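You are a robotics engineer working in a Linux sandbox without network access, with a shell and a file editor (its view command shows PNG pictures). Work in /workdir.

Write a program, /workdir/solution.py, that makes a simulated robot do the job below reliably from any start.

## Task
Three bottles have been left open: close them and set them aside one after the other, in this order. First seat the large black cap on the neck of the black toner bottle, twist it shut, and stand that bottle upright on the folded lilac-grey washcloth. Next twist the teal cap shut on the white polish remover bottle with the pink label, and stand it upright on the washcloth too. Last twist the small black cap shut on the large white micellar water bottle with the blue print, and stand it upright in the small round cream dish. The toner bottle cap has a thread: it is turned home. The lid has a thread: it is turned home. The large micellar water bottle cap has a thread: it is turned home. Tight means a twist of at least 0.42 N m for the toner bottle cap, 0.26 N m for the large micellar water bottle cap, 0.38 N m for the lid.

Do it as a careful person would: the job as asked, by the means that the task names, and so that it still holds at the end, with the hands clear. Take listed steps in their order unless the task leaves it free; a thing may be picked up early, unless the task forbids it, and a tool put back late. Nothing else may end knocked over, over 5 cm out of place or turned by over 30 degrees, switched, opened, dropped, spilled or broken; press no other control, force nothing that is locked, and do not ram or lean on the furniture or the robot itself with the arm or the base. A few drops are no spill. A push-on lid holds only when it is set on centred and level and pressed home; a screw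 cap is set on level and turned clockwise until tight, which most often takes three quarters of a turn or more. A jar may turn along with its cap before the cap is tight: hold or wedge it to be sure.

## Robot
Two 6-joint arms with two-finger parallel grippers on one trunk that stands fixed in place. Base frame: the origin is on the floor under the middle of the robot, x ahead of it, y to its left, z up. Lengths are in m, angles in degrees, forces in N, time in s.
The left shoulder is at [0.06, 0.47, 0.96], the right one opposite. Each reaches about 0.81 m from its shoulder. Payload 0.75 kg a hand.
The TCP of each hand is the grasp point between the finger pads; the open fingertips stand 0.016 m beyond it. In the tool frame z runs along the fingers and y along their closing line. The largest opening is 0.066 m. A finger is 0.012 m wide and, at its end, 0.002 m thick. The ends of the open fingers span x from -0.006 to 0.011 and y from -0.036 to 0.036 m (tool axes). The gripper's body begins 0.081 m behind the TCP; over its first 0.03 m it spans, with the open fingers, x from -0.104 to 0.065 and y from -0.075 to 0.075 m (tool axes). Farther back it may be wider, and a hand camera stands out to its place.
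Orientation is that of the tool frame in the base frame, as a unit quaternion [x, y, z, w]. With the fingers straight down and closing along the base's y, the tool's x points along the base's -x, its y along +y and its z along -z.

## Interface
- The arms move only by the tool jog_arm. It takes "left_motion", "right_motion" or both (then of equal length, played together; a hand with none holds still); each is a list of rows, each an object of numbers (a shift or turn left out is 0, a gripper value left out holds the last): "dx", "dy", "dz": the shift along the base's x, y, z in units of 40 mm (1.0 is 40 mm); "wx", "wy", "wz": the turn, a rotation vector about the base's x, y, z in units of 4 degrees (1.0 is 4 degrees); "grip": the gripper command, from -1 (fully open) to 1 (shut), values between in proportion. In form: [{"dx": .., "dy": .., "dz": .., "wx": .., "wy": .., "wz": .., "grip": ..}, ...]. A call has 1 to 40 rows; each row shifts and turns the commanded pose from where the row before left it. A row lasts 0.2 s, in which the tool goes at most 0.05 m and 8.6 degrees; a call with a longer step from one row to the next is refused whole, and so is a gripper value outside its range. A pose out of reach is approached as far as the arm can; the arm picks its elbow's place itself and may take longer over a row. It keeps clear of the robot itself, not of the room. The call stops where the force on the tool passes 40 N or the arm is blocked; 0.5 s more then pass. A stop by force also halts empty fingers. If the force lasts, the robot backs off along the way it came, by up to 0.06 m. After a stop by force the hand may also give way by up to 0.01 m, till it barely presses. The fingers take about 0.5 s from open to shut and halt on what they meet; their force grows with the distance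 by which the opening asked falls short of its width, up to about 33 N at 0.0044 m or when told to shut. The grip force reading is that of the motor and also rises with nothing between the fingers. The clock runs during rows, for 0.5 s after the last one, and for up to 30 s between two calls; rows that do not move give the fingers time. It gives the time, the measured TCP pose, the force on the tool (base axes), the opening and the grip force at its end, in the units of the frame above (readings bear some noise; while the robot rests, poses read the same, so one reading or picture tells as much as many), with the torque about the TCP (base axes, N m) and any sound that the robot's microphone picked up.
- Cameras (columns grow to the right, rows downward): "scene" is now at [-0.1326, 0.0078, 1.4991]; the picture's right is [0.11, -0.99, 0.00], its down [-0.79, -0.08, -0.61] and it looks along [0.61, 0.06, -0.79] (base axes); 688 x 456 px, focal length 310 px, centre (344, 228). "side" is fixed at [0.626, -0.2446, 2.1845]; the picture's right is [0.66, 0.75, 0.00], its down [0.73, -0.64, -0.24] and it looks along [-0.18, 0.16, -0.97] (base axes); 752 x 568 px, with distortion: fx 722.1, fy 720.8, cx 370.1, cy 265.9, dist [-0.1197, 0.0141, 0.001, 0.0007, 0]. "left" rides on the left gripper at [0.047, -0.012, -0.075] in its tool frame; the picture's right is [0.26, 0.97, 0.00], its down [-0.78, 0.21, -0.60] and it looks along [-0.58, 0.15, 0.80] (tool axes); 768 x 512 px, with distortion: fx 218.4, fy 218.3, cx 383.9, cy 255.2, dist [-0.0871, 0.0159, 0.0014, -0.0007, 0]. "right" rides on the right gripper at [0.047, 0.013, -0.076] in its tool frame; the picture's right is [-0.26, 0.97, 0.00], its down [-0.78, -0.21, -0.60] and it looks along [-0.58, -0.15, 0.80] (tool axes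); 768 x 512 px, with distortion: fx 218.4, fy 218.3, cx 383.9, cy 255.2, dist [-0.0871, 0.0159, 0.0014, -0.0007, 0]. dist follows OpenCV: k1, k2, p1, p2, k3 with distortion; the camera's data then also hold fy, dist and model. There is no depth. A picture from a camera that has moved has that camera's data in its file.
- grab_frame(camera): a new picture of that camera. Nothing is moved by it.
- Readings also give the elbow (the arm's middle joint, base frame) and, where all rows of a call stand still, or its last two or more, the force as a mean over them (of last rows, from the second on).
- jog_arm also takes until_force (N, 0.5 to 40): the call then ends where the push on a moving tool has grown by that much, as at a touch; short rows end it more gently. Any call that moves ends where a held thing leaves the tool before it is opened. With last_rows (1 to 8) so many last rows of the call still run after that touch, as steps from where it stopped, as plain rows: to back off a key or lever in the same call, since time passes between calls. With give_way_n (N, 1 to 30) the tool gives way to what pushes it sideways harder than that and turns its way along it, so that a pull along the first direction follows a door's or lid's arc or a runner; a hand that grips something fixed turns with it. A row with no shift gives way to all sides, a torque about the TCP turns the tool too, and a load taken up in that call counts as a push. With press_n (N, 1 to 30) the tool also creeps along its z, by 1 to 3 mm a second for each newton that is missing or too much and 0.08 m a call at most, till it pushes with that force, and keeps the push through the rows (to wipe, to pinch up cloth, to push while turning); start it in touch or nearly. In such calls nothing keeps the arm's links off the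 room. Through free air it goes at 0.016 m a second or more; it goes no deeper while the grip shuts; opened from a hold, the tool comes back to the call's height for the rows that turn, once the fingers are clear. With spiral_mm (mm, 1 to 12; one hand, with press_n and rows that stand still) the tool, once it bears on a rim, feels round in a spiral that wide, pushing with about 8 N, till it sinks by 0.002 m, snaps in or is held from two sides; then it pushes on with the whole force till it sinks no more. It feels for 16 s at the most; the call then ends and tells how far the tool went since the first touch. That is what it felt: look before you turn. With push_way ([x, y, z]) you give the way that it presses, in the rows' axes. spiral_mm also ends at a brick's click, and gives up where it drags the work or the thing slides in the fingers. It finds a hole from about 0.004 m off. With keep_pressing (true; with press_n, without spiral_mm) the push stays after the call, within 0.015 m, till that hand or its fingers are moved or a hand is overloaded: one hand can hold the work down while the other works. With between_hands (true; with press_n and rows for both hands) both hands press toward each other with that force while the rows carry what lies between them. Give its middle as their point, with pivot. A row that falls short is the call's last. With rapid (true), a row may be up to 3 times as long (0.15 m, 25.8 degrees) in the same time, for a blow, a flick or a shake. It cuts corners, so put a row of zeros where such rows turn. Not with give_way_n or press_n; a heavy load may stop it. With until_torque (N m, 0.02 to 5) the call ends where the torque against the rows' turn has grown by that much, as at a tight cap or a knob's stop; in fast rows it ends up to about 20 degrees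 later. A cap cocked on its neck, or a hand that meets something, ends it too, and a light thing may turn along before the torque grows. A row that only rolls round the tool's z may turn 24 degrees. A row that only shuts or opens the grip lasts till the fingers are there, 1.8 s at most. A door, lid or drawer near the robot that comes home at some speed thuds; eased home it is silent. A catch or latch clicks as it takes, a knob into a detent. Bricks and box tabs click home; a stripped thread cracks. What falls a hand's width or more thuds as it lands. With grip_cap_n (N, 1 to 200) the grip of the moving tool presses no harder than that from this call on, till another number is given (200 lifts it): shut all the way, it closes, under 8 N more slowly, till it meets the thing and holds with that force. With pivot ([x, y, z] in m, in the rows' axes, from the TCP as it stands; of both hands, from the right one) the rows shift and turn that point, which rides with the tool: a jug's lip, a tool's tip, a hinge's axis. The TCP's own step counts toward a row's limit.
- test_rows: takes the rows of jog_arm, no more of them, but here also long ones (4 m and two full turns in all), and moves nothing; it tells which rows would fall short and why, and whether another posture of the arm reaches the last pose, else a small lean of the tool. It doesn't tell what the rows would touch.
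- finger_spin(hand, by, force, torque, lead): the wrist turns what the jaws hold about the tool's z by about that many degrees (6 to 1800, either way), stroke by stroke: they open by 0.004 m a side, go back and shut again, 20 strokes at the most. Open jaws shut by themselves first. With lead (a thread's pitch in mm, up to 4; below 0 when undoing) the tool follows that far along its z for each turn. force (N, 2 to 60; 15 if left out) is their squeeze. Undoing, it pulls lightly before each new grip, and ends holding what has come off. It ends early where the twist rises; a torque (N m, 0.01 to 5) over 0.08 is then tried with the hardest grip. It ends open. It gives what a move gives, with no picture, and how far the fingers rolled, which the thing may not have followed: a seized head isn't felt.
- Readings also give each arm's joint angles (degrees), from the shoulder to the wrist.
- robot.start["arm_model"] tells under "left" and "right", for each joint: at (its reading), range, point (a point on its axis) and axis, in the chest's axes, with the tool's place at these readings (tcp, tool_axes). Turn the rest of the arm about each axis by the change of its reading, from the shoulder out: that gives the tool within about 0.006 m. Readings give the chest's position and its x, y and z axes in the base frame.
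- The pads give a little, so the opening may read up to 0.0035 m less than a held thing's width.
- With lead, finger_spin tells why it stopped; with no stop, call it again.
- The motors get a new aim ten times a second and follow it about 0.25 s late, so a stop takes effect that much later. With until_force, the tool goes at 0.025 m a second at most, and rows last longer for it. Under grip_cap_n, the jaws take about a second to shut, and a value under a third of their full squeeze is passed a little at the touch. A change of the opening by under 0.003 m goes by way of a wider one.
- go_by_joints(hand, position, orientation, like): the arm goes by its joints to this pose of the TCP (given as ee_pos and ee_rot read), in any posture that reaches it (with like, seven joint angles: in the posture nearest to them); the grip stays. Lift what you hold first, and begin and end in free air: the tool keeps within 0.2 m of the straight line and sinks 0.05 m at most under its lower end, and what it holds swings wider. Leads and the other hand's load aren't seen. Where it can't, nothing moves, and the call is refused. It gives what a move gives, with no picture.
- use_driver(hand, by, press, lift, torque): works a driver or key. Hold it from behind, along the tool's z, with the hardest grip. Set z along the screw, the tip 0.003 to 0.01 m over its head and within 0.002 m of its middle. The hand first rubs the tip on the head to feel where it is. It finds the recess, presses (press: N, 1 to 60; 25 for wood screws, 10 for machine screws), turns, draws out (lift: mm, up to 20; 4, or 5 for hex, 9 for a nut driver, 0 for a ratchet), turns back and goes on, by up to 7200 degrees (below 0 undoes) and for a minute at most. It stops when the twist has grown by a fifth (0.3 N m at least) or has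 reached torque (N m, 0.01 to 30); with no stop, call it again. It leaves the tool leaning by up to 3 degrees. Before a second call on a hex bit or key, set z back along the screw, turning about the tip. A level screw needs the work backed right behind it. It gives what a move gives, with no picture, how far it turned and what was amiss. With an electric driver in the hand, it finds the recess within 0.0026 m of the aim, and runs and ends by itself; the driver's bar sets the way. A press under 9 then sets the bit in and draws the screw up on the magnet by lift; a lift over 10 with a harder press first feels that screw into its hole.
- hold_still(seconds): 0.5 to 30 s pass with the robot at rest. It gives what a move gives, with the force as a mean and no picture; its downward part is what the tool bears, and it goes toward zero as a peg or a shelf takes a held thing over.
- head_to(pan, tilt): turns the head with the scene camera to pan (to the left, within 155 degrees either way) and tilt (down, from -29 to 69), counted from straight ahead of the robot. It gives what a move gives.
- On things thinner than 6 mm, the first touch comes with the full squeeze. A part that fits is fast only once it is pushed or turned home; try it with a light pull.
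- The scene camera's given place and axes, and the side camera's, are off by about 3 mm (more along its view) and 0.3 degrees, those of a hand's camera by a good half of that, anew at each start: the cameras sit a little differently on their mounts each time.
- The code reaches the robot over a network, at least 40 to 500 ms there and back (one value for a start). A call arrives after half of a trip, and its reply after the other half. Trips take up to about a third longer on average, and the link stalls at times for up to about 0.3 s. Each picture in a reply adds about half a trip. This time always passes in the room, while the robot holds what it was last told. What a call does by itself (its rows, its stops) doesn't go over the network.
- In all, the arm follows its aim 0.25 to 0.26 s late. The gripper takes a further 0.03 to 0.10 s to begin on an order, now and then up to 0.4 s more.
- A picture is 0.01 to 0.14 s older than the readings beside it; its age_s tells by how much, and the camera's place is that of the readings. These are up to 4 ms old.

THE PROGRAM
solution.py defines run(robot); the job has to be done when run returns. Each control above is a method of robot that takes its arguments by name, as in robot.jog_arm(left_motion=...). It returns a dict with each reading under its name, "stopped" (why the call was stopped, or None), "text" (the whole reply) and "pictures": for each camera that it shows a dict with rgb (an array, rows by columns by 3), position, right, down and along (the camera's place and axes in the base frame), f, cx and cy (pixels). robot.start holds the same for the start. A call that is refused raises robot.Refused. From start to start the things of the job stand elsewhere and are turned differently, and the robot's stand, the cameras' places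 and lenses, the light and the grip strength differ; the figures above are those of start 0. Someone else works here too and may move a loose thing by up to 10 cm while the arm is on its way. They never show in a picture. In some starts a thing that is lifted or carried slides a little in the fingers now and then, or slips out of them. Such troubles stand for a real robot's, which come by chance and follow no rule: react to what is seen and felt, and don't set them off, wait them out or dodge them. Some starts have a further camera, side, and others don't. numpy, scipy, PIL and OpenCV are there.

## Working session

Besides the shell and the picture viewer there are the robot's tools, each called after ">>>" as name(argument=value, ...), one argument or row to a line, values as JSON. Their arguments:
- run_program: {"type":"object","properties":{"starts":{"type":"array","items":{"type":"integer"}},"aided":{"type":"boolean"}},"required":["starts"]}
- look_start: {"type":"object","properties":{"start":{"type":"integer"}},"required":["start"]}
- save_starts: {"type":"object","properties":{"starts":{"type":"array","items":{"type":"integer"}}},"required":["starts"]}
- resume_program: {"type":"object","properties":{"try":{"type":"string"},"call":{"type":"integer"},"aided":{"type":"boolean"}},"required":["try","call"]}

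Start 0 reads:
t: 0.0
left_ee_pos: [0.2894, 0.0269, 1.0811]
left_ee_rot: [0.0, 1.0, 0.006, -0.003]
left_ft_force: [0.1, -2.2, 1.7]
left_torque: [0.05, 0.05, -0.02]
left_opening: 0.0659
left_finger_force: 0.0
left_joint angles: [62.6, 35.6, 0.0, 32.5, 0.0, 112.6, 62.6]
left_elbow: [0.163, 0.272, 1.1691]
right_ee_pos: [0.3958, -0.2974, 1.083]
right_ee_rot: [-0.001, 1.0, -0.002, -0.003]
right_ft_force: [-0.5, 1.0, 0.9]
right_torque: [0.0, 0.1, 0.0]
right_opening: 0.0659
right_finger_force: 0.0
right_joint angles: [27.2, 4.0, 0.0, 80.8, 0.0, 95.7, 27.1]
right_elbow: [0.1309, -0.4331, 1.2551]
chest position: [0.0, 0.0001, 0.9601]
chest axes: [[1.0, 0.0002, 0.0], [-0.0002, 1.0, 0.0], [0.0, 0.0, 1.0]]
head pan, tilt: [6.1, 52.3]
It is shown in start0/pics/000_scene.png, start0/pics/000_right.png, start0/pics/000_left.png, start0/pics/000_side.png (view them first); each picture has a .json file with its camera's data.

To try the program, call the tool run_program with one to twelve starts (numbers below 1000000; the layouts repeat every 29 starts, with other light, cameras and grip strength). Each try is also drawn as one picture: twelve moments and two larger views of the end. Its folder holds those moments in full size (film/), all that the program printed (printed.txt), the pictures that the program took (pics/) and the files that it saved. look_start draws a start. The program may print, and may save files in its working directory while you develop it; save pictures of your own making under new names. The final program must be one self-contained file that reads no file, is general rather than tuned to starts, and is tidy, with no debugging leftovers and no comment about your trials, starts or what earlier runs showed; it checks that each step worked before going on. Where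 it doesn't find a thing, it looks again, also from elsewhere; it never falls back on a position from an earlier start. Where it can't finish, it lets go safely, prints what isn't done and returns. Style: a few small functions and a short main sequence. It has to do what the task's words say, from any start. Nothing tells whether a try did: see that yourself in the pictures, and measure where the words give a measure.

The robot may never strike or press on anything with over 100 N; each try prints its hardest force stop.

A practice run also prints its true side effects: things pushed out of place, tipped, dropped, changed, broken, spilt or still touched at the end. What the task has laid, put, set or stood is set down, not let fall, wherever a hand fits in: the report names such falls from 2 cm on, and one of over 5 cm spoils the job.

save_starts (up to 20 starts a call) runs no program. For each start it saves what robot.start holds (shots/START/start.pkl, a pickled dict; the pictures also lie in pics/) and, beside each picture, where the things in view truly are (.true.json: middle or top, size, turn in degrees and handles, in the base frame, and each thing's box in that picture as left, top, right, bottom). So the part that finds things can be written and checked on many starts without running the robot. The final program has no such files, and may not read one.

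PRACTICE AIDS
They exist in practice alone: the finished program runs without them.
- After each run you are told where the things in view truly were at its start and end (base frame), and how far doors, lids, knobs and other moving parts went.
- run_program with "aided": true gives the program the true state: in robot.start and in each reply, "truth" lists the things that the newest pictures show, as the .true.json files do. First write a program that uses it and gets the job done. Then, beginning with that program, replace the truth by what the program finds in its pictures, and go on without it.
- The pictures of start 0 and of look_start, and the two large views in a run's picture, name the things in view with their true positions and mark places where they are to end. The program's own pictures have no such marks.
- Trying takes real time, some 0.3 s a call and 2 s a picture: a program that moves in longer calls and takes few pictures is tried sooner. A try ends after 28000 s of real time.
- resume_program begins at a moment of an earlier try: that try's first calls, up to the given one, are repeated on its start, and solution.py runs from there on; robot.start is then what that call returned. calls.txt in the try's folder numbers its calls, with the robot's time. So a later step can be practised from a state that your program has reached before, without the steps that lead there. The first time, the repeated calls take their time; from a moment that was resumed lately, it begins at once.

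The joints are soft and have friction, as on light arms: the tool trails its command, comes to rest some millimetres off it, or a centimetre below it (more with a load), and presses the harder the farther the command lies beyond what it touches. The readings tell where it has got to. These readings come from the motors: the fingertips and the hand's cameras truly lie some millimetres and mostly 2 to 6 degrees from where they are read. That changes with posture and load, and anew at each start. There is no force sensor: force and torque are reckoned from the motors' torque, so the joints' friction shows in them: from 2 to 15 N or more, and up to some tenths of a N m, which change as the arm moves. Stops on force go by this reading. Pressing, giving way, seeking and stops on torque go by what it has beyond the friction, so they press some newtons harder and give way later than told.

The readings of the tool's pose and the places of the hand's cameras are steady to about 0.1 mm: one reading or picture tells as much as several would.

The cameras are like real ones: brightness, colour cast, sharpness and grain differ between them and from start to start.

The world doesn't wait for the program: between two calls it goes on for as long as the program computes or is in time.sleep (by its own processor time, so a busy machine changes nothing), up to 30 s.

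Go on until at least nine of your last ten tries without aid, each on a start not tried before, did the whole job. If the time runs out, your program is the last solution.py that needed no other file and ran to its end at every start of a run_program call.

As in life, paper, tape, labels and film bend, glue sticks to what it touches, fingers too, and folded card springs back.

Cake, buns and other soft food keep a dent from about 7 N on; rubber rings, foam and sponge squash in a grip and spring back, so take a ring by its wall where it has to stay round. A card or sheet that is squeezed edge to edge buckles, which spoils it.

```bash
cd /workdir && ls -laR . | head -50 && cat start0/pics/*.json && nproc && free -g && python3 -c "import cv2, scipy, numpy; print(cv2.__version__, scipy.__version__, numpy.__version__)"; pip list 2>/dev/null
```

```text
.:
total 16
drwxr-xr-x  4 agent agent 4096 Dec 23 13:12 .
drwxr-xr-x 22 root  root  4096 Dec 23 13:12 ..
drwxr-xr-x  2 agent agent 4096 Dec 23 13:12 pics
drwxr-xr-x  3 agent agent 4096 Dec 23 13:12 start0

./pics:
total 8
drwxr-xr-x 2 agent agent 4096 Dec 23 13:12 .
drwxr-xr-x 4 agent agent 4096 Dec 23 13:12 ..

./start0:
total 12
drwxr-xr-x 3 agent agent 4096 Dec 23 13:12 .
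drwxr-xr-x 4 agent agent 4096 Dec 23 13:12 ..
drwxr-xr-x 2 agent agent 4096 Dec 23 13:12 pics

./start0/pics:
total 2308
drwxr-xr-x 2 agent agent   4096 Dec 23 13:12 .
drwxr-xr-x 3 agent agent   4096 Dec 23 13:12 ..
-rw-r--r-- 1 agent agent    277 Jan  1  1970 000_left.json
-rw-r--r-- 1 agent agent 595358 Jan  1  1970 000_left.png
-rw-r--r-- 1 agent agent    278 Jan  1  1970 000_right.json
-rw-r--r-- 1 agent agent 654768 Jan  1  1970 000_right.png
-rw-r--r-- 1 agent agent    199 Jan  1  1970 000_scene.json
-rw-r--r-- 1 agent agent 471525 Jan  1  1970 000_scene.png
-rw-r--r-- 1 agent agent    273 Jan  1  1970 000_side.json
-rw-r--r-- 1 agent agent 609741 Jan  1  1970 000_side.png
{"position": [0.2432, 0.0137, 1.1562], "right": [-0.2551, 0.9669, 0.0108], "down": [0.7788, 0.1987, 0.5949], "along": [0.5731, 0.1602, -0.8037], "f": 218.4, "cx": 383.9, "cy": 255.2, "fy": 218.3, "dist": [-0.0871, 0.0159, 0.0014, -0.0007, 0], "model": "radial", "age_s": 0.096}{"position": [0.3497, -0.2842, 1.1581], "right": [0.2549, 0.9669, -0.0071], "down": [0.7789, -0.201, 0.5941], "along": [0.573, -0.1571, -0.8043], "f": 218.4, "cx": 383.9, "cy": 255.2, "fy": 218.3, "dist": [-0.0871, 0.0159, 0.0014, -0.0007, 0], "model": "radial", "age_s": 0.113}{"position": [-0.1326, 0.0078, 1.4991], "right": [0.1057, -0.9944, 0.0], "down": [-0.7868, -0.0836, -0.6115], "along": [0.6081, 0.0646, -0.7913], "f": 309.8, "cx": 344.0, "cy": 228.0, "age_s": 0.092}{"position": [0.626, -0.2446, 2.1845], "right": [0.6606, 0.7507, 0.0], "down": [0.7292, -0.6417, -0.2376], "along": [-0.1784, 0.157, -0.9714], "f": 722.1, "cx": 370.1, "cy": 265.9, "fy": 720.8, "dist": [-0.1197, 0.0141, 0.001, 0.0007, 0], "model": "radial", "age_s": 0.102}2
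               total        used        free      shared  buff/cache   available
Mem:               3           0           3           0           0           3
Swap:              0           0           0
4.12.0 1.16.1 2.3.5
```

View /workdir/start0/pics/000_scene.png

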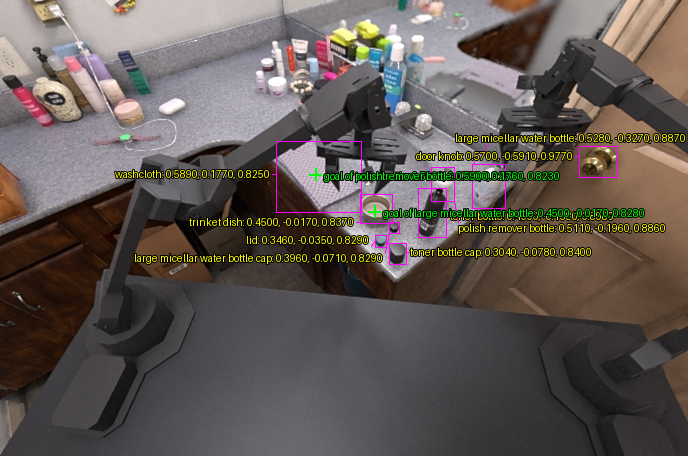

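View /workdir/start0/pics/000_right.png

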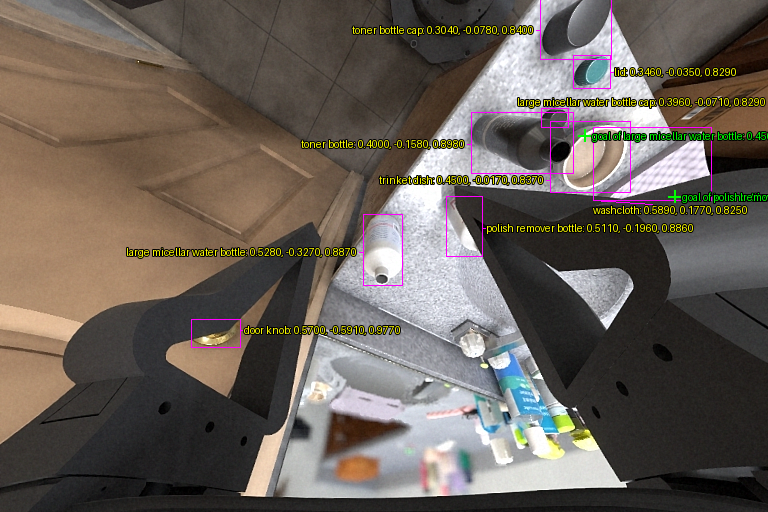

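View /workdir/start0/pics/000_left.png

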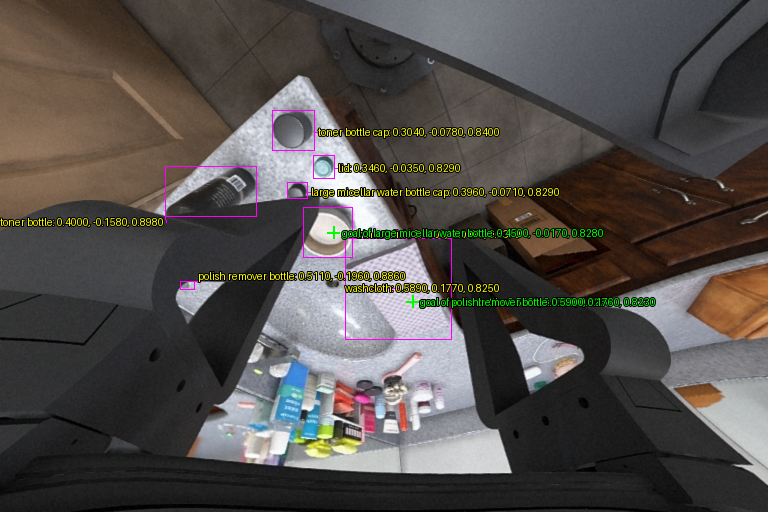

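View /workdir/start0/pics/000_side.png

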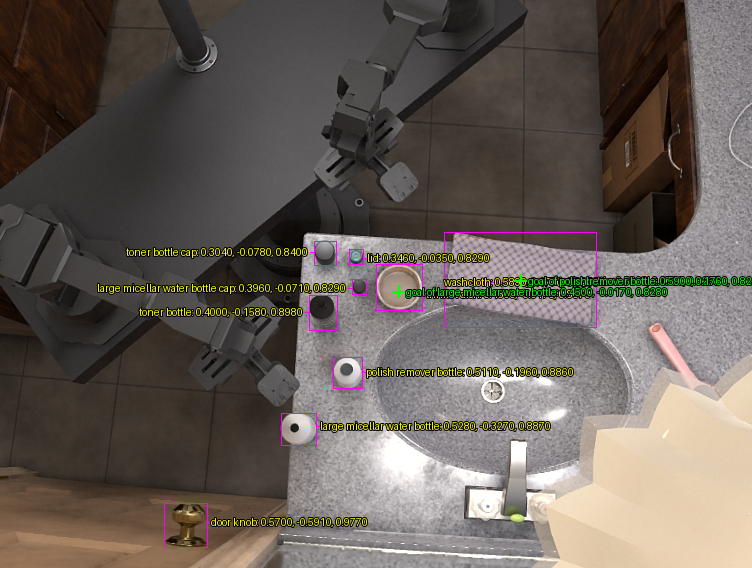

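>>> save_starts(
  starts=[0,1,2,3,4,5,6,7,8,9,10,11,12,13,14,15,16,17,18,19],
)

```text
shots/0: start.pkl, pics/000_scene.true.json, pics/000_right.true.json, pics/000_left.true.json, pics/000_side.true.json
shots/1: start.pkl, pics/000_scene.true.json, pics/000_right.true.json, pics/000_left.true.json, pics/000_side.true.json
shots/2: start.pkl, pics/000_scene.true.json, pics/000_right.true.json, pics/000_left.true.json, pics/000_side.true.json
shots/3: start.pkl, pics/000_scene.true.json, pics/000_right.true.json, pics/000_left.true.json, pics/000_side.true.json
shots/4: start.pkl, pics/000_scene.true.json, pics/000_right.true.json, pics/000_left.true.json, pics/000_side.true.json
shots/5: start.pkl, pics/000_scene.true.json, pics/000_right.true.json, pics/000_left.true.json, pics/000_side.true.json
shots/6: start.pkl, pics/000_scene.true.json, pics/000_right.true.json, pics/000_left.true.json, pics/000_side.true.json
shots/7: start.pkl, pics/000_scene.true.json, pics/000_right.true.json, pics/000_left.true.json, pics/000_side.true.json
shots/8: start.pkl, pics/000_scene.true.json, pics/000_right.true.json, pics/000_left.true.json, pics/000_side.true.json
shots/9: start.pkl, pics/000_scene.true.json, pics/000_right.true.json, pics/000_left.true.json, pics/000_side.true.json
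shots/10: start.pkl, pics/000_scene.true.json, pics/000_right.true.json, pics/000_left.true.json, pics/000_side.true.json
shots/11: start.pkl, pics/000_scene.true.json, pics/000_right.true.json, pics/000_left.true.json, pics/000_side.true.json
shots/12: start.pkl, pics/000_scene.true.json, pics/000_right.true.json, pics/000_left.true.json, pics/000_side.true.json
shots/13: start.pkl, pics/000_scene.true.json, pics/000_right.true.json, pics/000_left.true.json, pics/000_side.true.json
shots/14: start.pkl, pics/000_scene.true.json, pics/000_right.true.json, pics/000_left.true.json, pics/000_side.true.json
shots/15: start.pkl, pics/000_scene.true.json, pics/000_right.true.json, pics/000_left.true.json, pics/000_side.true.json
shots/16: start.pkl, pics/000_scene.true.json, pics/000_right.true.json, pics/000_left.true.json, pics/000_side.true.json
shots/17: start.pkl, pics/000_scene.true.json, pics/000_right.true.json, pics/000_left.true.json, pics/000_side.true.json
shots/18: start.pkl, pics/000_scene.true.json, pics/000_right.true.json, pics/000_left.true.json, pics/000_side.true.json
shots/19: start.pkl, pics/000_scene.true.json, pics/000_right.true.json, pics/000_left.true.json, pics/000_side.true.json
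```

```bash
cd /workdir && ls -R shots/0 && cat shots/0/pics/000_side.true.json && python3 -c "
import pickle
s=pickle.load(open('shots/0/start.pkl','rb'))
for k,v in s.items():
    if k=='pictures':
        for c,p in v.items(): print(c,{a:(b if a!='rgb' else b.shape) for a,b in p.items()})
    else: print(k,':',v)
"
```

```text
shots/0:
pics
start.pkl

shots/0/pics:
000_left.json
000_left.png
000_left.true.json
000_right.json
000_right.png
000_right.true.json
000_scene.json
000_scene.png
000_scene.true.json
000_side.json
000_side.png
000_side.true.json
{"time_s": 0.0, "things": [{"name": "toner bottle", "centre": [0.4, -0.158, 0.898], "size": [0.044, 0.044, 0.156], "yaw": 88.0, "tilt": 0, "foot_top_z": [0.82, 0.976], "box": [309, 295, 337, 330]}, {"name": "washcloth", "centre": [0.589, 0.177, 0.825], "corners": [[0.74, 0.214, 0.823], [0.654, 0.322, 0.823], [0.438, 0.142, 0.823], [0.524, 0.034, 0.823]], "top_z": 0.832, "own_corners": [[0.654, 0.322, 0.823], [0.438, 0.142, 0.823], [0.441, 0.136, 0.829], [0.656, 0.316, 0.829]], "lies_open": 0.53, "box": [444, 232, 596, 327]}, {"name": "polish remover bottle", "centre": [0.511, -0.196, 0.886], "size": [0.048, 0.048, 0.133], "yaw": -155.0, "tilt": 0, "foot_top_z": [0.82, 0.953], "box": [333, 357, 362, 388]}, {"name": "large micellar water bottle", "centre": [0.528, -0.327, 0.887], "size": [0.054, 0.054, 0.134], "yaw": 59.0, "tilt": 0, "foot_top_z": [0.82, 0.954], "box": [281, 413, 316, 445]}, {"name": "trinket dish", "centre": [0.45, -0.017, 0.837], "size": [0.086, 0.086, 0.033], "yaw": -53.0, "tilt": 0, "foot_top_z": [0.82, 0.853], "box": [376, 264, 422, 310]}, {"name": "toner bottle cap", "centre": [0.304, -0.078, 0.84], "size": [0.04, 0.04, 0.04], "yaw": -135.0, "tilt": 0, "foot_top_z": [0.82, 0.86], "box": [314, 241,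 336, 265]}, {"name": "lid", "centre": [0.346, -0.035, 0.829], "size": [0.028, 0.028, 0.018], "yaw": -135.0, "tilt": 0, "foot_top_z": [0.82, 0.838], "box": [349, 249, 363, 264]}, {"name": "large micellar water bottle cap", "centre": [0.396, -0.071, 0.829], "size": [0.026, 0.026, 0.018], "yaw": -135.0, "tilt": 0, "foot_top_z": [0.82, 0.838], "box": [352, 279, 366, 294]}, {"name": "door knob", "centre": [0.57, -0.591, 0.977], "handles": [[0.523, -0.544, 0.977]], "moves": "turns", "axis": [0.71, -0.71, 0.0], "pivot": [0.569, -0.59, 0.977], "now": -0.0, "shut_open": [0.0, 50.0], "box": [164, 503, 207, 547]}]}stopped : None
text : t: 0.0
left_ee_pos: [0.2894, 0.0269, 1.0811]
left_ee_rot: [0.0, 1.0, 0.006, -0.003]
left_ft_force: [0.1, -2.2, 1.7]
left_torque: [0.05, 0.05, -0.02]
left_opening: 0.0659
left_finger_force: 0.0
left_joint angles: [62.6, 35.6, 0.0, 32.5, 0.0, 112.6, 62.6]
left_elbow: [0.163, 0.272, 1.1691]
right_ee_pos: [0.3958, -0.2974, 1.083]
right_ee_rot: [-0.001, 1.0, -0.002, -0.003]
right_ft_force: [-0.5, 1.0, 0.9]
right_torque: [0.0, 0.1, 0.0]
right_opening: 0.0659
right_finger_force: 0.0
right_joint angles: [27.2, 4.0, 0.0, 80.8, 0.0, 95.7, 27.1]
right_elbow: [0.1309, -0.4331, 1.2551]
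chest position: [0.0, 0.0001, 0.9601]
chest axes: [[1.0, 0.0002, 0.0], [-0.0002, 1.0, 0.0], [0.0, 0.0, 1.0]]
head pan, tilt: [6.1, 52.3]
t : 0.0
left_ee_pos : [0.2894, 0.0269, 1.0811]
left_ee_rot : [0.0, 1.0, 0.006, -0.003]
left_ft_force : [0.1, -2.2, 1.7]
left_torque : [0.05, 0.05, -0.02]
left_opening : 0.0659
left_finger_force : 0.0
left_joint angles : [62.6, 35.6, 0.0, 32.5, 0.0, 112.6, 62.6]
left_elbow : [0.163, 0.272, 1.1691]
right_ee_pos : [0.3958, -0.2974, 1.083]
right_ee_rot : [-0.001, 1.0, -0.002, -0.003]
right_ft_force : [-0.5, 1.0, 0.9]
right_torque : [0.0, 0.1, 0.0]
right_opening : 0.0659
right_finger_force : 0.0
right_joint angles : [27.2, 4.0, 0.0, 80.8, 0.0, 95.7, 27.1]
right_elbow : [0.1309, -0.4331, 1.2551]
chest position : [0.0, 0.0001, 0.9601]
chest axes : [[1.0, 0.0002, 0.0], [-0.0002, 1.0, 0.0], [0.0, 0.0, 1.0]]
head pan, tilt : [6.1, 52.3]
scene {'position': array([-0.1326,  0.0078,  1.4991]), 'right': array([ 0.1057, -0.9944,  0.    ]), 'down': array([-0.7868, -0.0836, -0.6115]), 'along': array([ 0.6081,  0.0646, -0.7913]), 'f': 309.8, 'cx': 344.0, 'cy': 228.0, 'age_s': 0.092, 'rgb': (456, 688, 3)}
right {'position': array([ 0.3497, -0.2842,  1.1581]), 'right': array([ 0.2549,  0.9669, -0.0071]), 'down': array([ 0.7789, -0.201 ,  0.5941]), 'along': array([ 0.573 , -0.1571, -0.8043]), 'f': 218.4, 'cx': 383.9, 'cy': 255.2, 'fy': 218.3, 'dist': array([-0.0871,  0.0159,  0.0014, -0.0007,  0.    ]), 'model': 'radial', 'age_s': 0.113, 'rgb': (512, 768, 3)}
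left {'position': array([0.2432, 0.0137, 1.1562]), 'right': array([-0.2551,  0.9669,  0.0108]), 'down': array([0.7788, 0.1987, 0.5949]), 'along': array([ 0.5731,  0.1602, -0.8037]), 'f': 218.4, 'cx': 383.9, 'cy': 255.2, 'fy': 218.3, 'dist': array([-0.0871,  0.0159,  0.0014, -0.0007,  0.    ]), 'model': 'radial', 'age_s': 0.096, 'rgb': (512, 768, 3)}
side {'position': array([ 0.626 , -0.2446,  2.1845]), 'right': array([0.6606, 0.7507, 0.    ]), 'down': array([ 0.7292, -0.6417, -0.2376]), 'along': array([-0.1784,  0.157 , -0.9714]), 'f': 722.1, 'cx': 370.1, 'cy': 265.9, 'fy': 720.8, 'dist': array([-0.1197,  0.0141,  0.001 ,  0.0007,  0.    ]), 'model': 'radial', 'age_s': 0.102, 'rgb': (568, 752, 3)}
arm_model : {'left': {'at': [62.63, 35.61, 0.0, 32.54, 0.04, 112.64, 62.55], 'range': [[-175.0, 175.0], [-104.0, 70.0], [0.0, 0.0], [2.0, 178.0], [-175.0, 175.0], [-105.0, 126.0], [-175.0, 175.0]], 'point': [[0.06, 0.47, -0.0481], [0.06, 0.47, 0.0], [0.06, 0.47, 0.0], [0.1626, 0.2719, 0.2092], [0.2479, 0.107, 0.2836], [0.2906, 0.0246, 0.3209], [0.2899, 0.0258, 0.2161]], 'axis': [[0.0, 0.0, -1.0], [0.888, 0.4598, 0.0], [0.0, 0.0, 0.0], [0.888, 0.4598, 0.0], [-0.4267, 0.8243, -0.3721], [0.8882, 0.4595, -0.0007], [0.007, -0.0119, 0.9999]], 'slides': [False, False, False, False, False, False, False], 'tcp': [0.2893, 0.027, 0.1211], 'tool_axes': [[-1.0, 0.0008, 0.0062], [0.0008, 0.9999, 0.0119], [-0.0062, 0.0119, -0.9999]]}, 'right': {'at': [27.19, 3.96, 0.0, 80.75, -0.03, 95.74, 27.09], 'range': [[-175.0, 175.0], [-104.0, 70.0], [0.0, 0.0], [2.0, 178.0], [-175.0, 175.0], [-105.0, 126.0], [-175.0, 175.0]], 'point': [[0.06, -0.47, -0.048], [0.06, -0.47, 0.0], [0.06, -0.47, 0.0], [0.1313, -0.4334, 0.2952], [0.3084, -0.3424, 0.3136], [0.397, -0.2969, 0.3228], [0.3963, -0.2973, 0.2181]],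 'axis': [[0.0, 0.0, 1.0], [-0.4569, 0.8895, 0.0], [0.0, 0.0, 0.0], [-0.4569, 0.8895, 0.0], [0.8857, 0.455, 0.0922], [-0.4569, 0.8895, -0.0005], [-0.0067, -0.004, -1.0]], 'slides': [False, False, False, False, False, False, False], 'tcp': [0.3957, -0.2977, 0.1231], 'tool_axes': [[-1.0, -0.0009, 0.0059], [-0.0009, 1.0, -0.004], [-0.0059, -0.004, -1.0]]}}
```

>>> save_starts(
  starts=[20,21,22,23,24,25,26,27,28,29,30,31,32,33,34,35,36,37,38,39],
)

```text
shots/20: start.pkl, pics/000_scene.true.json, pics/000_right.true.json, pics/000_left.true.json, pics/000_side.true.json
shots/21: start.pkl, pics/000_scene.true.json, pics/000_right.true.json, pics/000_left.true.json, pics/000_side.true.json
shots/22: start.pkl, pics/000_scene.true.json, pics/000_right.true.json, pics/000_left.true.json, pics/000_side.true.json
shots/23: start.pkl, pics/000_scene.true.json, pics/000_right.true.json, pics/000_left.true.json, pics/000_side.true.json
shots/24: start.pkl, pics/000_scene.true.json, pics/000_right.true.json, pics/000_left.true.json, pics/000_side.true.json
shots/25: start.pkl, pics/000_scene.true.json, pics/000_right.true.json, pics/000_left.true.json, pics/000_side.true.json
shots/26: start.pkl, pics/000_scene.true.json, pics/000_right.true.json, pics/000_left.true.json, pics/000_side.true.json
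shots/27: start.pkl, pics/000_scene.true.json, pics/000_right.true.json, pics/000_left.true.json, pics/000_side.true.json
shots/28: start.pkl, pics/000_scene.true.json, pics/000_right.true.json, pics/000_left.true.json, pics/000_side.true.json
shots/29: start.pkl, pics/000_scene.true.json, pics/000_right.true.json, pics/000_left.true.json, pics/000_side.true.json
shots/30: start.pkl, pics/000_scene.true.json, pics/000_right.true.json, pics/000_left.true.json, pics/000_side.true.json
shots/31: start.pkl, pics/000_scene.true.json, pics/000_right.true.json, pics/000_left.true.json, pics/000_side.true.json
shots/32: start.pkl, pics/000_scene.true.json, pics/000_right.true.json, pics/000_left.true.json, pics/000_side.true.json
shots/33: start.pkl, pics/000_scene.true.json, pics/000_right.true.json, pics/000_left.true.json, pics/000_side.true.json
shots/34: start.pkl, pics/000_scene.true.json, pics/000_right.true.json, pics/000_left.true.json, pics/000_side.true.json
shots/35: start.pkl, pics/000_scene.true.json, pics/000_right.true.json, pics/000_left.true.json, pics/000_side.true.json
shots/36: start.pkl, pics/000_scene.true.json, pics/000_right.true.json, pics/000_left.true.json, pics/000_side.true.json
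shots/37: start.pkl, pics/000_scene.true.json, pics/000_right.true.json, pics/000_left.true.json, pics/000_side.true.json
shots/38: start.pkl, pics/000_scene.true.json, pics/000_right.true.json, pics/000_left.true.json, pics/000_side.true.json
shots/39: start.pkl, pics/000_scene.true.json, pics/000_right.true.json, pics/000_left.true.json, pics/000_side.true.json
```

```bash
cd /workdir && cat > tools.py <<'E'
import pickle, json, glob, os, numpy as np
def load(n):
    s=pickle.load(open(f'/workdir/shots/{n}/start.pkl','rb'))
    T={}
    for f in glob.glob(f'/workdir/shots/{n}/pics/*.true.json'):
        for t in json.load(open(f))['things']: T[t['name']]=t
    return s,T
E
python3 -c "
from tools import *
for n in range(40):
    s,T=load(n)
    print(n,list(s['pictures']),s['left_ee_pos'],s['right_ee_pos'],s['chest position'],s['head pan, tilt'])
    for k,t in T.items():
        if k=='door knob': print('   knob',t['centre'],t['axis']); continue
        print('   ',k,t['centre'],t.get('size'),t.get('yaw'),t.get('tilt'),t.get('foot_top_z'),t.get('corners',''))
" | head -150
```

```text
0 ['scene', 'right', 'left', 'side'] [0.2894, 0.0269, 1.0811] [0.3958, -0.2974, 1.083] [0.0, 0.0001, 0.9601] [6.1, 52.3]
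    toner bottle [0.4, -0.158, 0.898] [0.044, 0.044, 0.156] 88.0 0 [0.82, 0.976] 
    washcloth [0.589, 0.177, 0.825] None None None None [[0.74, 0.214, 0.823], [0.654, 0.322, 0.823], [0.438, 0.142, 0.823], [0.524, 0.034, 0.823]]
    polish remover bottle [0.511, -0.196, 0.886] [0.048, 0.048, 0.133] -155.0 0 [0.82, 0.953] 
    large micellar water bottle [0.528, -0.327, 0.887] [0.054, 0.054, 0.134] 59.0 0 [0.82, 0.954] 
    trinket dish [0.45, -0.017, 0.837] [0.086, 0.086, 0.033] -53.0 0 [0.82, 0.853] 
    toner bottle cap [0.304, -0.078, 0.84] [0.04, 0.04, 0.04] -135.0 0 [0.82, 0.86] 
    lid [0.346, -0.035, 0.829] [0.028, 0.028, 0.018] -135.0 0 [0.82, 0.838] 
    large micellar water bottle cap [0.396, -0.071, 0.829] [0.026, 0.026, 0.018] -135.0 0 [0.82, 0.838] 
   knob [0.57, -0.591, 0.977] [0.71, -0.71, 0.0]
1 ['scene', 'right', 'left', 'side'] [0.3965, 0.4708, 1.1136] [0.3326, -0.2543, 1.1173] [0.0, 0.0001, 0.9598] [-13.2, 43.6]
    toner bottle [0.414, -0.221, 0.898] [0.044, 0.044, 0.156] -47.0 0 [0.82, 0.976] 
    washcloth [0.625, 0.141, 0.825] None None None None [[0.776, 0.179, 0.823], [0.689, 0.287, 0.823], [0.474, 0.107, 0.823], [0.56, -0.001, 0.823]]
    polish remover bottle [0.584, -0.242, 0.886] [0.048, 0.048, 0.133] 46.0 0 [0.82, 0.953] 
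    large micellar water bottle [0.544, -0.327, 0.887] [0.054, 0.054, 0.134] -2.0 0 [0.82, 0.954] 
    trinket dish [0.457, -0.003, 0.837] [0.086, 0.086, 0.033] 96.0 0 [0.82, 0.853] 
    toner bottle cap [0.339, -0.113, 0.84] [0.04, 0.04, 0.04] -135.0 0 [0.82, 0.86] 
    large micellar water bottle cap [0.431, -0.106, 0.829] [0.026, 0.026, 0.018] -135.0 0 [0.82, 0.838] 
    lid [0.382, -0.071, 0.829] [0.028, 0.028, 0.018] -135.0 0 [0.82, 0.838] 
2 ['scene', 'right', 'left', 'side'] [0.396, 0.4698, 1.0782] [0.3919, -0.2899, 1.0823] [-0.0002, -0.0, 0.9602] [-10.9, 40.3]
    toner bottle [0.332, -0.162, 0.898] [0.044, 0.044, 0.156] -173.0 0 [0.82, 0.976] 
    washcloth [0.554, 0.141, 0.825] None None None None [[0.705, 0.178, 0.823], [0.618, 0.286, 0.823], [0.403, 0.107, 0.823], [0.489, -0.001, 0.823]]
    polish remover bottle [0.432, -0.186, 0.886] [0.048, 0.048, 0.133] -140.0 0 [0.82, 0.953] 
    large micellar water bottle [0.483, -0.322, 0.887] [0.054, 0.054, 0.134] -123.0 0 [0.82, 0.954] 
    trinket dish [0.385, -0.015, 0.837] [0.086, 0.086, 0.033] 132.0 0 [0.82, 0.853] 
    large micellar water bottle cap [0.361, -0.106, 0.829] [0.026, 0.026, 0.018] -135.0 0 [0.82, 0.838] 
    toner bottle cap [0.269, -0.113, 0.84] [0.04, 0.04, 0.04] -135.0 0 [0.82, 0.86] 
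    lid [0.311, -0.071, 0.829] [0.028, 0.028, 0.018] -135.0 0 [0.82, 0.838] 
    latch bolt [0.574, -0.585, 0.977] None None None None 
   knob [0.534, -0.626, 0.977] [0.71, -0.71, 0.0]
3 ['scene', 'right', 'left', 'side'] [0.2816, 0.0693, 1.0813] [0.3174, -0.2729, 1.14] [0.0001, -0.0, 0.9599] [-8.9, 45.6]
    toner bottle [0.351, -0.132, 0.898] [0.044, 0.044, 0.156] -162.0 0 [0.82, 0.976] 
    washcloth [0.589, 0.177, 0.825] None None None None [[0.74, 0.214, 0.823], [0.654, 0.322, 0.823], [0.438, 0.142, 0.823], [0.524, 0.034, 0.823]]
    polish remover bottle [0.485, -0.14, 0.886] [0.048, 0.048, 0.133] -108.0 0 [0.82, 0.953] 
    large micellar water bottle [0.527, -0.291, 0.887] [0.054, 0.054, 0.134] -171.0 0 [0.82, 0.954] 
    trinket dish [0.435, 0.022, 0.837] [0.086, 0.086, 0.033] -84.0 0 [0.82, 0.853] 
    lid [0.346, -0.035, 0.829] [0.028, 0.028, 0.018] -135.0 0 [0.82, 0.838] 
    toner bottle cap [0.304, -0.078, 0.84] [0.04, 0.04, 0.04] -135.0 0 [0.82, 0.86] 
    large micellar water bottle cap [0.396, -0.071, 0.829] [0.026, 0.026, 0.018] -135.0 0 [0.82, 0.838] 
   knob [0.57, -0.591, 0.977] [0.71, -0.71, 0.0]
4 ['scene', 'right', 'left', 'side'] [0.2901, 0.0184, 1.0805] [0.3326, -0.2532, 1.083] [-0.0001, 0.0, 0.9598] [-9.6, 52.4]
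    toner bottle [0.317, -0.163, 0.898] [0.044, 0.044, 0.156] 54.0 0 [0.82, 0.976] 
    washcloth [0.554, 0.141, 0.825] None None None None [[0.705, 0.178, 0.823], [0.618, 0.286, 0.823], [0.403, 0.107, 0.823], [0.489, -0.001, 0.823]]
    polish remover bottle [0.461, -0.198, 0.886] [0.048, 0.048, 0.133] 0.0 0 [0.82, 0.953] 
    large micellar water bottle [0.501, -0.285, 0.887] [0.054, 0.054, 0.134] -134.0 0 [0.82, 0.954] 
    trinket dish [0.388, -0.001, 0.837] [0.086, 0.086, 0.033] 81.0 0 [0.82, 0.853] 
    lid [0.311, -0.071, 0.829] [0.028, 0.028, 0.018] -135.0 0 [0.82, 0.838] 
    toner bottle cap [0.269, -0.113, 0.84] [0.04, 0.04, 0.04] -135.0 0 [0.82, 0.86] 
    large micellar water bottle cap [0.361, -0.106, 0.829] [0.026, 0.026, 0.018] -135.0 0 [0.82, 0.838] 
   knob [0.534, -0.626, 0.977] [0.71, -0.71, 0.0]
5 ['scene', 'right', 'left', 'side'] [0.2879, 0.0385, 1.0805] [0.2709, -0.2281, 1.1501] [0.0, -0.0001, 0.9599] [-18.8, 50.0]
    toner bottle [0.389, -0.182, 0.898] [0.044, 0.044, 0.156] 46.0 0 [0.82, 0.976] 
    washcloth [0.625, 0.141, 0.825] None None None None [[0.776, 0.179, 0.823], [0.689, 0.287, 0.823], [0.474, 0.107, 0.823], [0.56, -0.001, 0.823]]
    polish remover bottle [0.505, -0.137, 0.886] [0.048, 0.048, 0.133] 150.0 0 [0.82, 0.953] 
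    large micellar water bottle [0.491, -0.286, 0.887] [0.054, 0.054, 0.134] 157.0 0 [0.82, 0.954] 
    trinket dish [0.469, -0.018, 0.837] [0.086, 0.086, 0.033] -7.0 0 [0.82, 0.853] 
    toner bottle cap [0.339, -0.113, 0.84] [0.04, 0.04, 0.04] -135.0 0 [0.82, 0.86] 
    lid [0.382, -0.071, 0.829] [0.028, 0.028, 0.018] -135.0 0 [0.82, 0.838] 
    large micellar water bottle cap [0.431, -0.106, 0.829] [0.026, 0.026, 0.018] -135.0 0 [0.82, 0.838] 
6 ['scene', 'right', 'left', 'side'] [0.2881, 0.0367, 1.0812] [0.2841, -0.2119, 1.1486] [0.0003, -0.0002, 0.96] [0.4, 54.5]
    toner bottle [0.372, -0.168, 0.898] [0.044, 0.044, 0.156] 67.0 0 [0.82, 0.976] 
    washcloth [0.589, 0.177, 0.825] None None None None [[0.74, 0.214, 0.823], [0.654, 0.322, 0.823], [0.438, 0.142, 0.823], [0.524, 0.034, 0.823]]
    polish remover bottle [0.506, -0.206, 0.886] [0.048, 0.048, 0.133] -23.0 0 [0.82, 0.953] 
    large micellar water bottle [0.542, -0.317, 0.887] [0.054, 0.054, 0.134] -107.0 0 [0.82, 0.954] 
    trinket dish [0.458, -0.018, 0.837] [0.086, 0.086, 0.033] 37.0 0 [0.82, 0.853] 
    toner bottle cap [0.304, -0.078, 0.84] [0.04, 0.04, 0.04] -135.0 0 [0.82, 0.86] 
    lid [0.346, -0.035, 0.829] [0.028, 0.028, 0.018] -135.0 0 [0.82, 0.838] 
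    large micellar water bottle cap [0.396, -0.071, 0.829] [0.026, 0.026, 0.018] -135.0 0 [0.82, 0.838] 
7 ['scene', 'right', 'left', 'side'] [0.3962, 0.4704, 1.0787] [0.3731, -0.4272, 1.0833] [0.0001, -0.0002, 0.9599] [-2.0, 56.8]
    toner bottle [0.317, -0.17, 0.898] [0.044, 0.044, 0.156] -88.0 0 [0.82, 0.976] 
    washcloth [0.554, 0.141, 0.825] None None None None [[0.705, 0.178, 0.823], [0.618, 0.286, 0.823], [0.403, 0.107, 0.823], [0.489, -0.001, 0.823]]
    polish remover bottle [0.448, -0.25, 0.886] [0.048, 0.048, 0.133] 40.0 0 [0.82, 0.953] 
    large micellar water bottle [0.473, -0.334, 0.887] [0.054, 0.054, 0.134] -110.0 0 [0.82, 0.954] 
    trinket dish [0.415, -0.047, 0.837] [0.086, 0.086, 0.033] -61.0 0 [0.82, 0.853] 
   knob [0.534, -0.626, 0.977] [0.71, -0.71, 0.0]
    large micellar water bottle cap [0.361, -0.106, 0.829] [0.026, 0.026, 0.018] -135.0 0 [0.82, 0.838] 
    toner bottle cap [0.269, -0.113, 0.84] [0.04, 0.04, 0.04] -135.0 0 [0.82, 0.86] 
    room door [0.309, -0.852, 1.029] None None None None 
    lid [0.311, -0.071, 0.829] [0.028, 0.028, 0.018] -135.0 0 [0.82, 0.838] 
8 ['scene', 'right', 'left', 'side'] [0.2878, 0.039, 1.0808] [0.3235, -0.2649, 1.1082] [0.0001, -0.0, 0.9601] [5.8, 44.1]
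    toner bottle [0.395, -0.177, 0.898] [0.044, 0.044, 0.156] 46.0 0 [0.82, 0.976] 
    washcloth [0.589, 0.177, 0.825] None None None None [[0.74, 0.214, 0.823], [0.654, 0.322, 0.823], [0.438, 0.142, 0.823], [0.524, 0.034, 0.823]]
    polish remover bottle [0.505, -0.167, 0.886] [0.048, 0.048, 0.133] -95.0 0 [0.82, 0.953] 
    large micellar water bottle [0.482, -0.274, 0.887] [0.054, 0.054, 0.134] 37.0 0 [0.82, 0.954] 
    trinket dish [0.473, -0.012, 0.837] [0.086, 0.086, 0.033] 143.0 0 [0.82, 0.853] 
    toner bottle cap [0.304, -0.078, 0.84] [0.04, 0.04, 0.04] -135.0 0 [0.82, 0.86] 
    lid [0.346, -0.035, 0.829] [0.028, 0.028, 0.018] -135.0 0 [0.82, 0.838] 
    large micellar water bottle cap [0.396, -0.071, 0.829] [0.026, 0.026, 0.018] -135.0 0 [0.82, 0.838] 
   knob [0.57, -0.591, 0.977] [0.71, -0.71, 0.0]
9 ['scene', 'right', 'left', 'side'] [0.2832, 0.0613, 1.0812] [0.3148, -0.2757, 1.1603] [0.0, -0.0001, 0.9602] [3.5, 48.7]
    toner bottle [0.386, -0.181, 0.898] [0.044, 0.044, 0.156] 59.0 0 [0.82, 0.976] 
    washcloth [0.589, 0.177, 0.825] None None None None [[0.74, 0.214, 0.823], [0.654, 0.322, 0.823], [0.438, 0.142, 0.823], [0.524, 0.034, 0.823]]
    polish remover bottle [0.479, -0.222, 0.886] [0.048, 0.048, 0.133] 139.0 0 [0.82, 0.953] 
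    large micellar water bottle [0.521, -0.292, 0.887] [0.054, 0.054, 0.134] -108.0 0 [0.82, 0.954] 
    trinket dish [0.465, -0.008, 0.837] [0.086, 0.086, 0.033] 164.0 0 [0.82, 0.853] 
    lid [0.346, -0.035, 0.829] [0.028, 0.028, 0.018] -135.0 0 [0.82, 0.838] 
    toner bottle cap [0.304, -0.078, 0.84] [0.04, 0.04, 0.04] -135.0 0 [0.82, 0.86] 
    large micellar water bottle cap [0.396, -0.071, 0.829] [0.026, 0.026, 0.018] -135.0 0 [0.82, 0.838] 
   knob [0.57, -0.591, 0.977] [0.71, -0.71, 0.0]
10 ['scene', 'right', 'left', 'side'] [0.3969, 0.47, 1.1152] [0.3822, -0.3676, 1.1196] [0.0001, -0.0, 0.9602] [-8.5, 47.3]
    toner bottle [0.336, -0.187, 0.898] [0.044, 0.044, 0.156] -135.0 0 [0.82, 0.976] 
    washcloth [0.554, 0.141, 0.825] None None None None [[0.705, 0.178, 0.823], [0.618, 0.286, 0.823], [0.403, 0.107, 0.823], [0.489, -0.001, 0.823]]
    polish remover bottle [0.462, -0.245, 0.886] [0.048, 0.048, 0.133] 59.0 0 [0.82, 0.953] 
    large micellar water bottle [0.503, -0.349, 0.887] [0.054, 0.054, 0.134] 140.0 0 [0.82, 0.954] 
    trinket dish [0.396, -0.02, 0.837] [0.086, 0.086, 0.033] -48.0 0 [0.82, 0.853] 
   knob [0.534, -0.626, 0.977] [0.71, -0.71, 0.0]
    large micellar water bottle cap [0.361, -0.106, 0.829] [0.026, 0.026, 0.018] -135.0 0 [0.82, 0.838] 
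    toner bottle cap [0.269, -0.113, 0.84] [0.04, 0.04, 0.04] -135.0 0 [0.82, 0.86] 
    lid [0.311, -0.071, 0.829] [0.028, 0.028, 0.018] -135.0 0 [0.82, 0.838] 
11 ['scene', 'right', 'left', 'side'] [0.2891, 0.0249, 1.0807] [0.4165, -0.3338, 1.0822] [0.0002, 0.0, 0.9598] [-5.6, 49.1]
    toner bottle [0.342, -0.194, 0.898] [0.044, 0.044, 0.156] 55.0 0 [0.82, 0.976] 
    washcloth [0.589, 0.106, 0.825] None None None None [[0.74, 0.143, 0.823], [0.654, 0.251, 0.823], [0.438, 0.071, 0.823], [0.524, -0.037, 0.823]]
    polish remover bottle [0.486, -0.219, 0.886] [0.048, 0.048, 0.133] -38.0 0 [0.82, 0.953] 
    large micellar water bottle [0.512, -0.31, 0.887] [0.054, 0.054, 0.134] 100.0 0 [0.82, 0.954] 
    trinket dish [0.472, -0.085, 0.837] [0.086, 0.086, 0.033] -138.0 0 [0.82, 0.853] 
    lid [0.346, -0.106, 0.829] [0.028, 0.028, 0.018] -135.0 0 [0.82, 0.838] 
    toner bottle cap [0.304, -0.148, 0.84] [0.04, 0.04, 0.04] -135.0 0 [0.82, 0.86] 
    large micellar water bottle cap [0.396, -0.141, 0.829] [0.026, 0.026, 0.018] -135.0 0 [0.82, 0.838] 
    latch bolt [0.609, -0.62, 0.977] None None None None 
   knob [0.57, -0.661, 0.977] [0.71, -0.71, 0.0]
12 ['scene', 'right', 'left', 'side'] [0.2855, 0.0536, 1.0808] [0.3704, -0.3251, 1.0827] [-0.0001, 0.0, 0.96] [-6.5, 38.4]
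    toner bottle [0.407, -0.187, 0.898] [0.044, 0.044, 0.156] -135.0 0 [0.82, 0.976] 
    washcloth [0.625, 0.141, 0.825] None None None None [[0.776, 0.178, 0.823], [0.689, 0.286, 0.823], [0.474, 0.107, 0.823], [0.56, -0.001, 0.823]]
    polish remover bottle [0.511, -0.141, 0.886] [0.048, 0.048, 0.133] -137.0 0 [0.82, 0.953] 
    large micellar water bottle [0.544, -0.296, 0.887] [0.054, 0.054, 0.134] -103.0 0 [0.82, 0.954] 
    trinket dish [0.457, -0.008, 0.837] [0.086, 0.086, 0.033] -106.0 0 [0.82, 0.853] 
    toner bottle cap [0.339, -0.113, 0.84] [0.04, 0.04, 0.04] -135.0 0 [0.82, 0.86] 
    lid [0.382, -0.071, 0.829] [0.028, 0.028, 0.018] -135.0 0 [0.82, 0.838] 
    large micellar water bottle cap [0.431, -0.106, 0.829] [0.026, 0.026, 0.018] -135.0 0 [0.82, 0.838] 
    latch bolt [0.645, -0.585, 0.977] None None None None 
   knob [0.605, -0.626, 0.977] [0.71, -0.71, 0.0]
13 ['scene', 'right', 'left', 'side'] [0.2839, 0.0593, 1.081] [0.3293, -0.2577, 1.1094] [0.0, 0.0001, 0.96] [-11.8, 34.9]
    toner bottle [0.43, -0.143, 0.898] [0.044, 0.044, 0.156] -128.0 0 [0.82, 0.976] 
    washcloth [0.66, 0.177, 0.825] None None None None [[0.811, 0.214, 0.823], [0.724, 0.322, 0.823], [0.509, 0.142, 0.823], [0.595, 0.034, 0.823]]
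    polish remover bottle [0.503, -0.12, 0.886] [0.048, 0.048, 0.133] -112.0 0 [0.82, 0.953] 
    large micellar water bottle [0.595, -0.268, 0.887] [0.054, 0.054, 0.134] 89.0 0 [0.82, 0.954] 
    trinket dish [0.53, -0.004, 0.837] [0.086, 0.086, 0.033] -139.0 0 [0.82, 0.853] 
    toner bottle cap [0.375, -0.078, 0.84] [0.04, 0.04, 0.04] -135.0 0 [0.82, 0.86] 
    lid [0.417, -0.035, 0.829] [0.028, 0.028, 0.018] -135.0 0 [0.82, 0.838] 
    large micellar water bottle cap [0.467, -0.071, 0.829] [0.026, 0.026, 0.018] -135.0 0 [0.82, 0.838] 
14 ['scene', 'right', 'left', 'side'] [0.3971, 0.4703, 1.1293] [0.3188, -0.2707, 1.1349] [0.0001, -0.0, 0.9601] [-1.9, 54.5]
    toner bottle [0.351, -0.221, 0.898] [0.044, 0.044, 0.156] 144.0 0 [0.82, 0.976] 
    washcloth [0.589, 0.106, 0.825] None None None None [[0.74, 0.143, 0.823], [0.654, 0.251, 0.823], [0.438, 0.071, 0.823], [0.524, -0.037, 0.823]]
    polish remover bottle [0.439, -0.206, 0.886] [0.048, 0.048, 0.133] 106.0 0 [0.82, 0.953] 
    large micellar water bottle [0.474, -0.327, 0.887] [0.054, 0.054, 0.134] -75.0 0 [0.82, 0.954] 
    trinket dish [0.45, -0.045, 0.837] [0.086, 0.086, 0.033] -45.0 0 [0.82, 0.853] 
    toner bottle cap [0.304, -0.148, 0.84] [0.04, 0.04, 0.04] -135.0 0 [0.82, 0.86] 
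    large micellar water bottle cap [0.396, -0.141, 0.829] [0.026, 0.026, 0.018] -135.0 0 [0.82, 0.838] 
    lid [0.346, -0.106, 0.829] [0.028, 0.028, 0.018] -135.0 0 [0.82, 0.838] 
15 ['scene', 'right', 'left', 'side'] [0.2856, 0.0517, 1.0808] [0.2925, -0.2001, 1.1125] [0.0, 0.0001, 0.9599] [-10.8, 48.6]Traceback (most recent call last):
  File "<string>", line 8, in <module>
    print('   ',k,t['centre'],t.get('size'),t.get('yaw'),t.get('tilt'),t.get('foot_top_z'),t.get('corners',''))
    ~~~~~^^^^^^^^^^^^^^^^^^^^^^^^^^^^^^^^^^^^^^^^^^^^^^^^^^^^^^^^^^^^^^^^^^^^^^^^^^^^^^^^^^^^^^^^^^^^^^^^^^^^^^
BrokenPipeError: [Errno 32] Broken pipe
```

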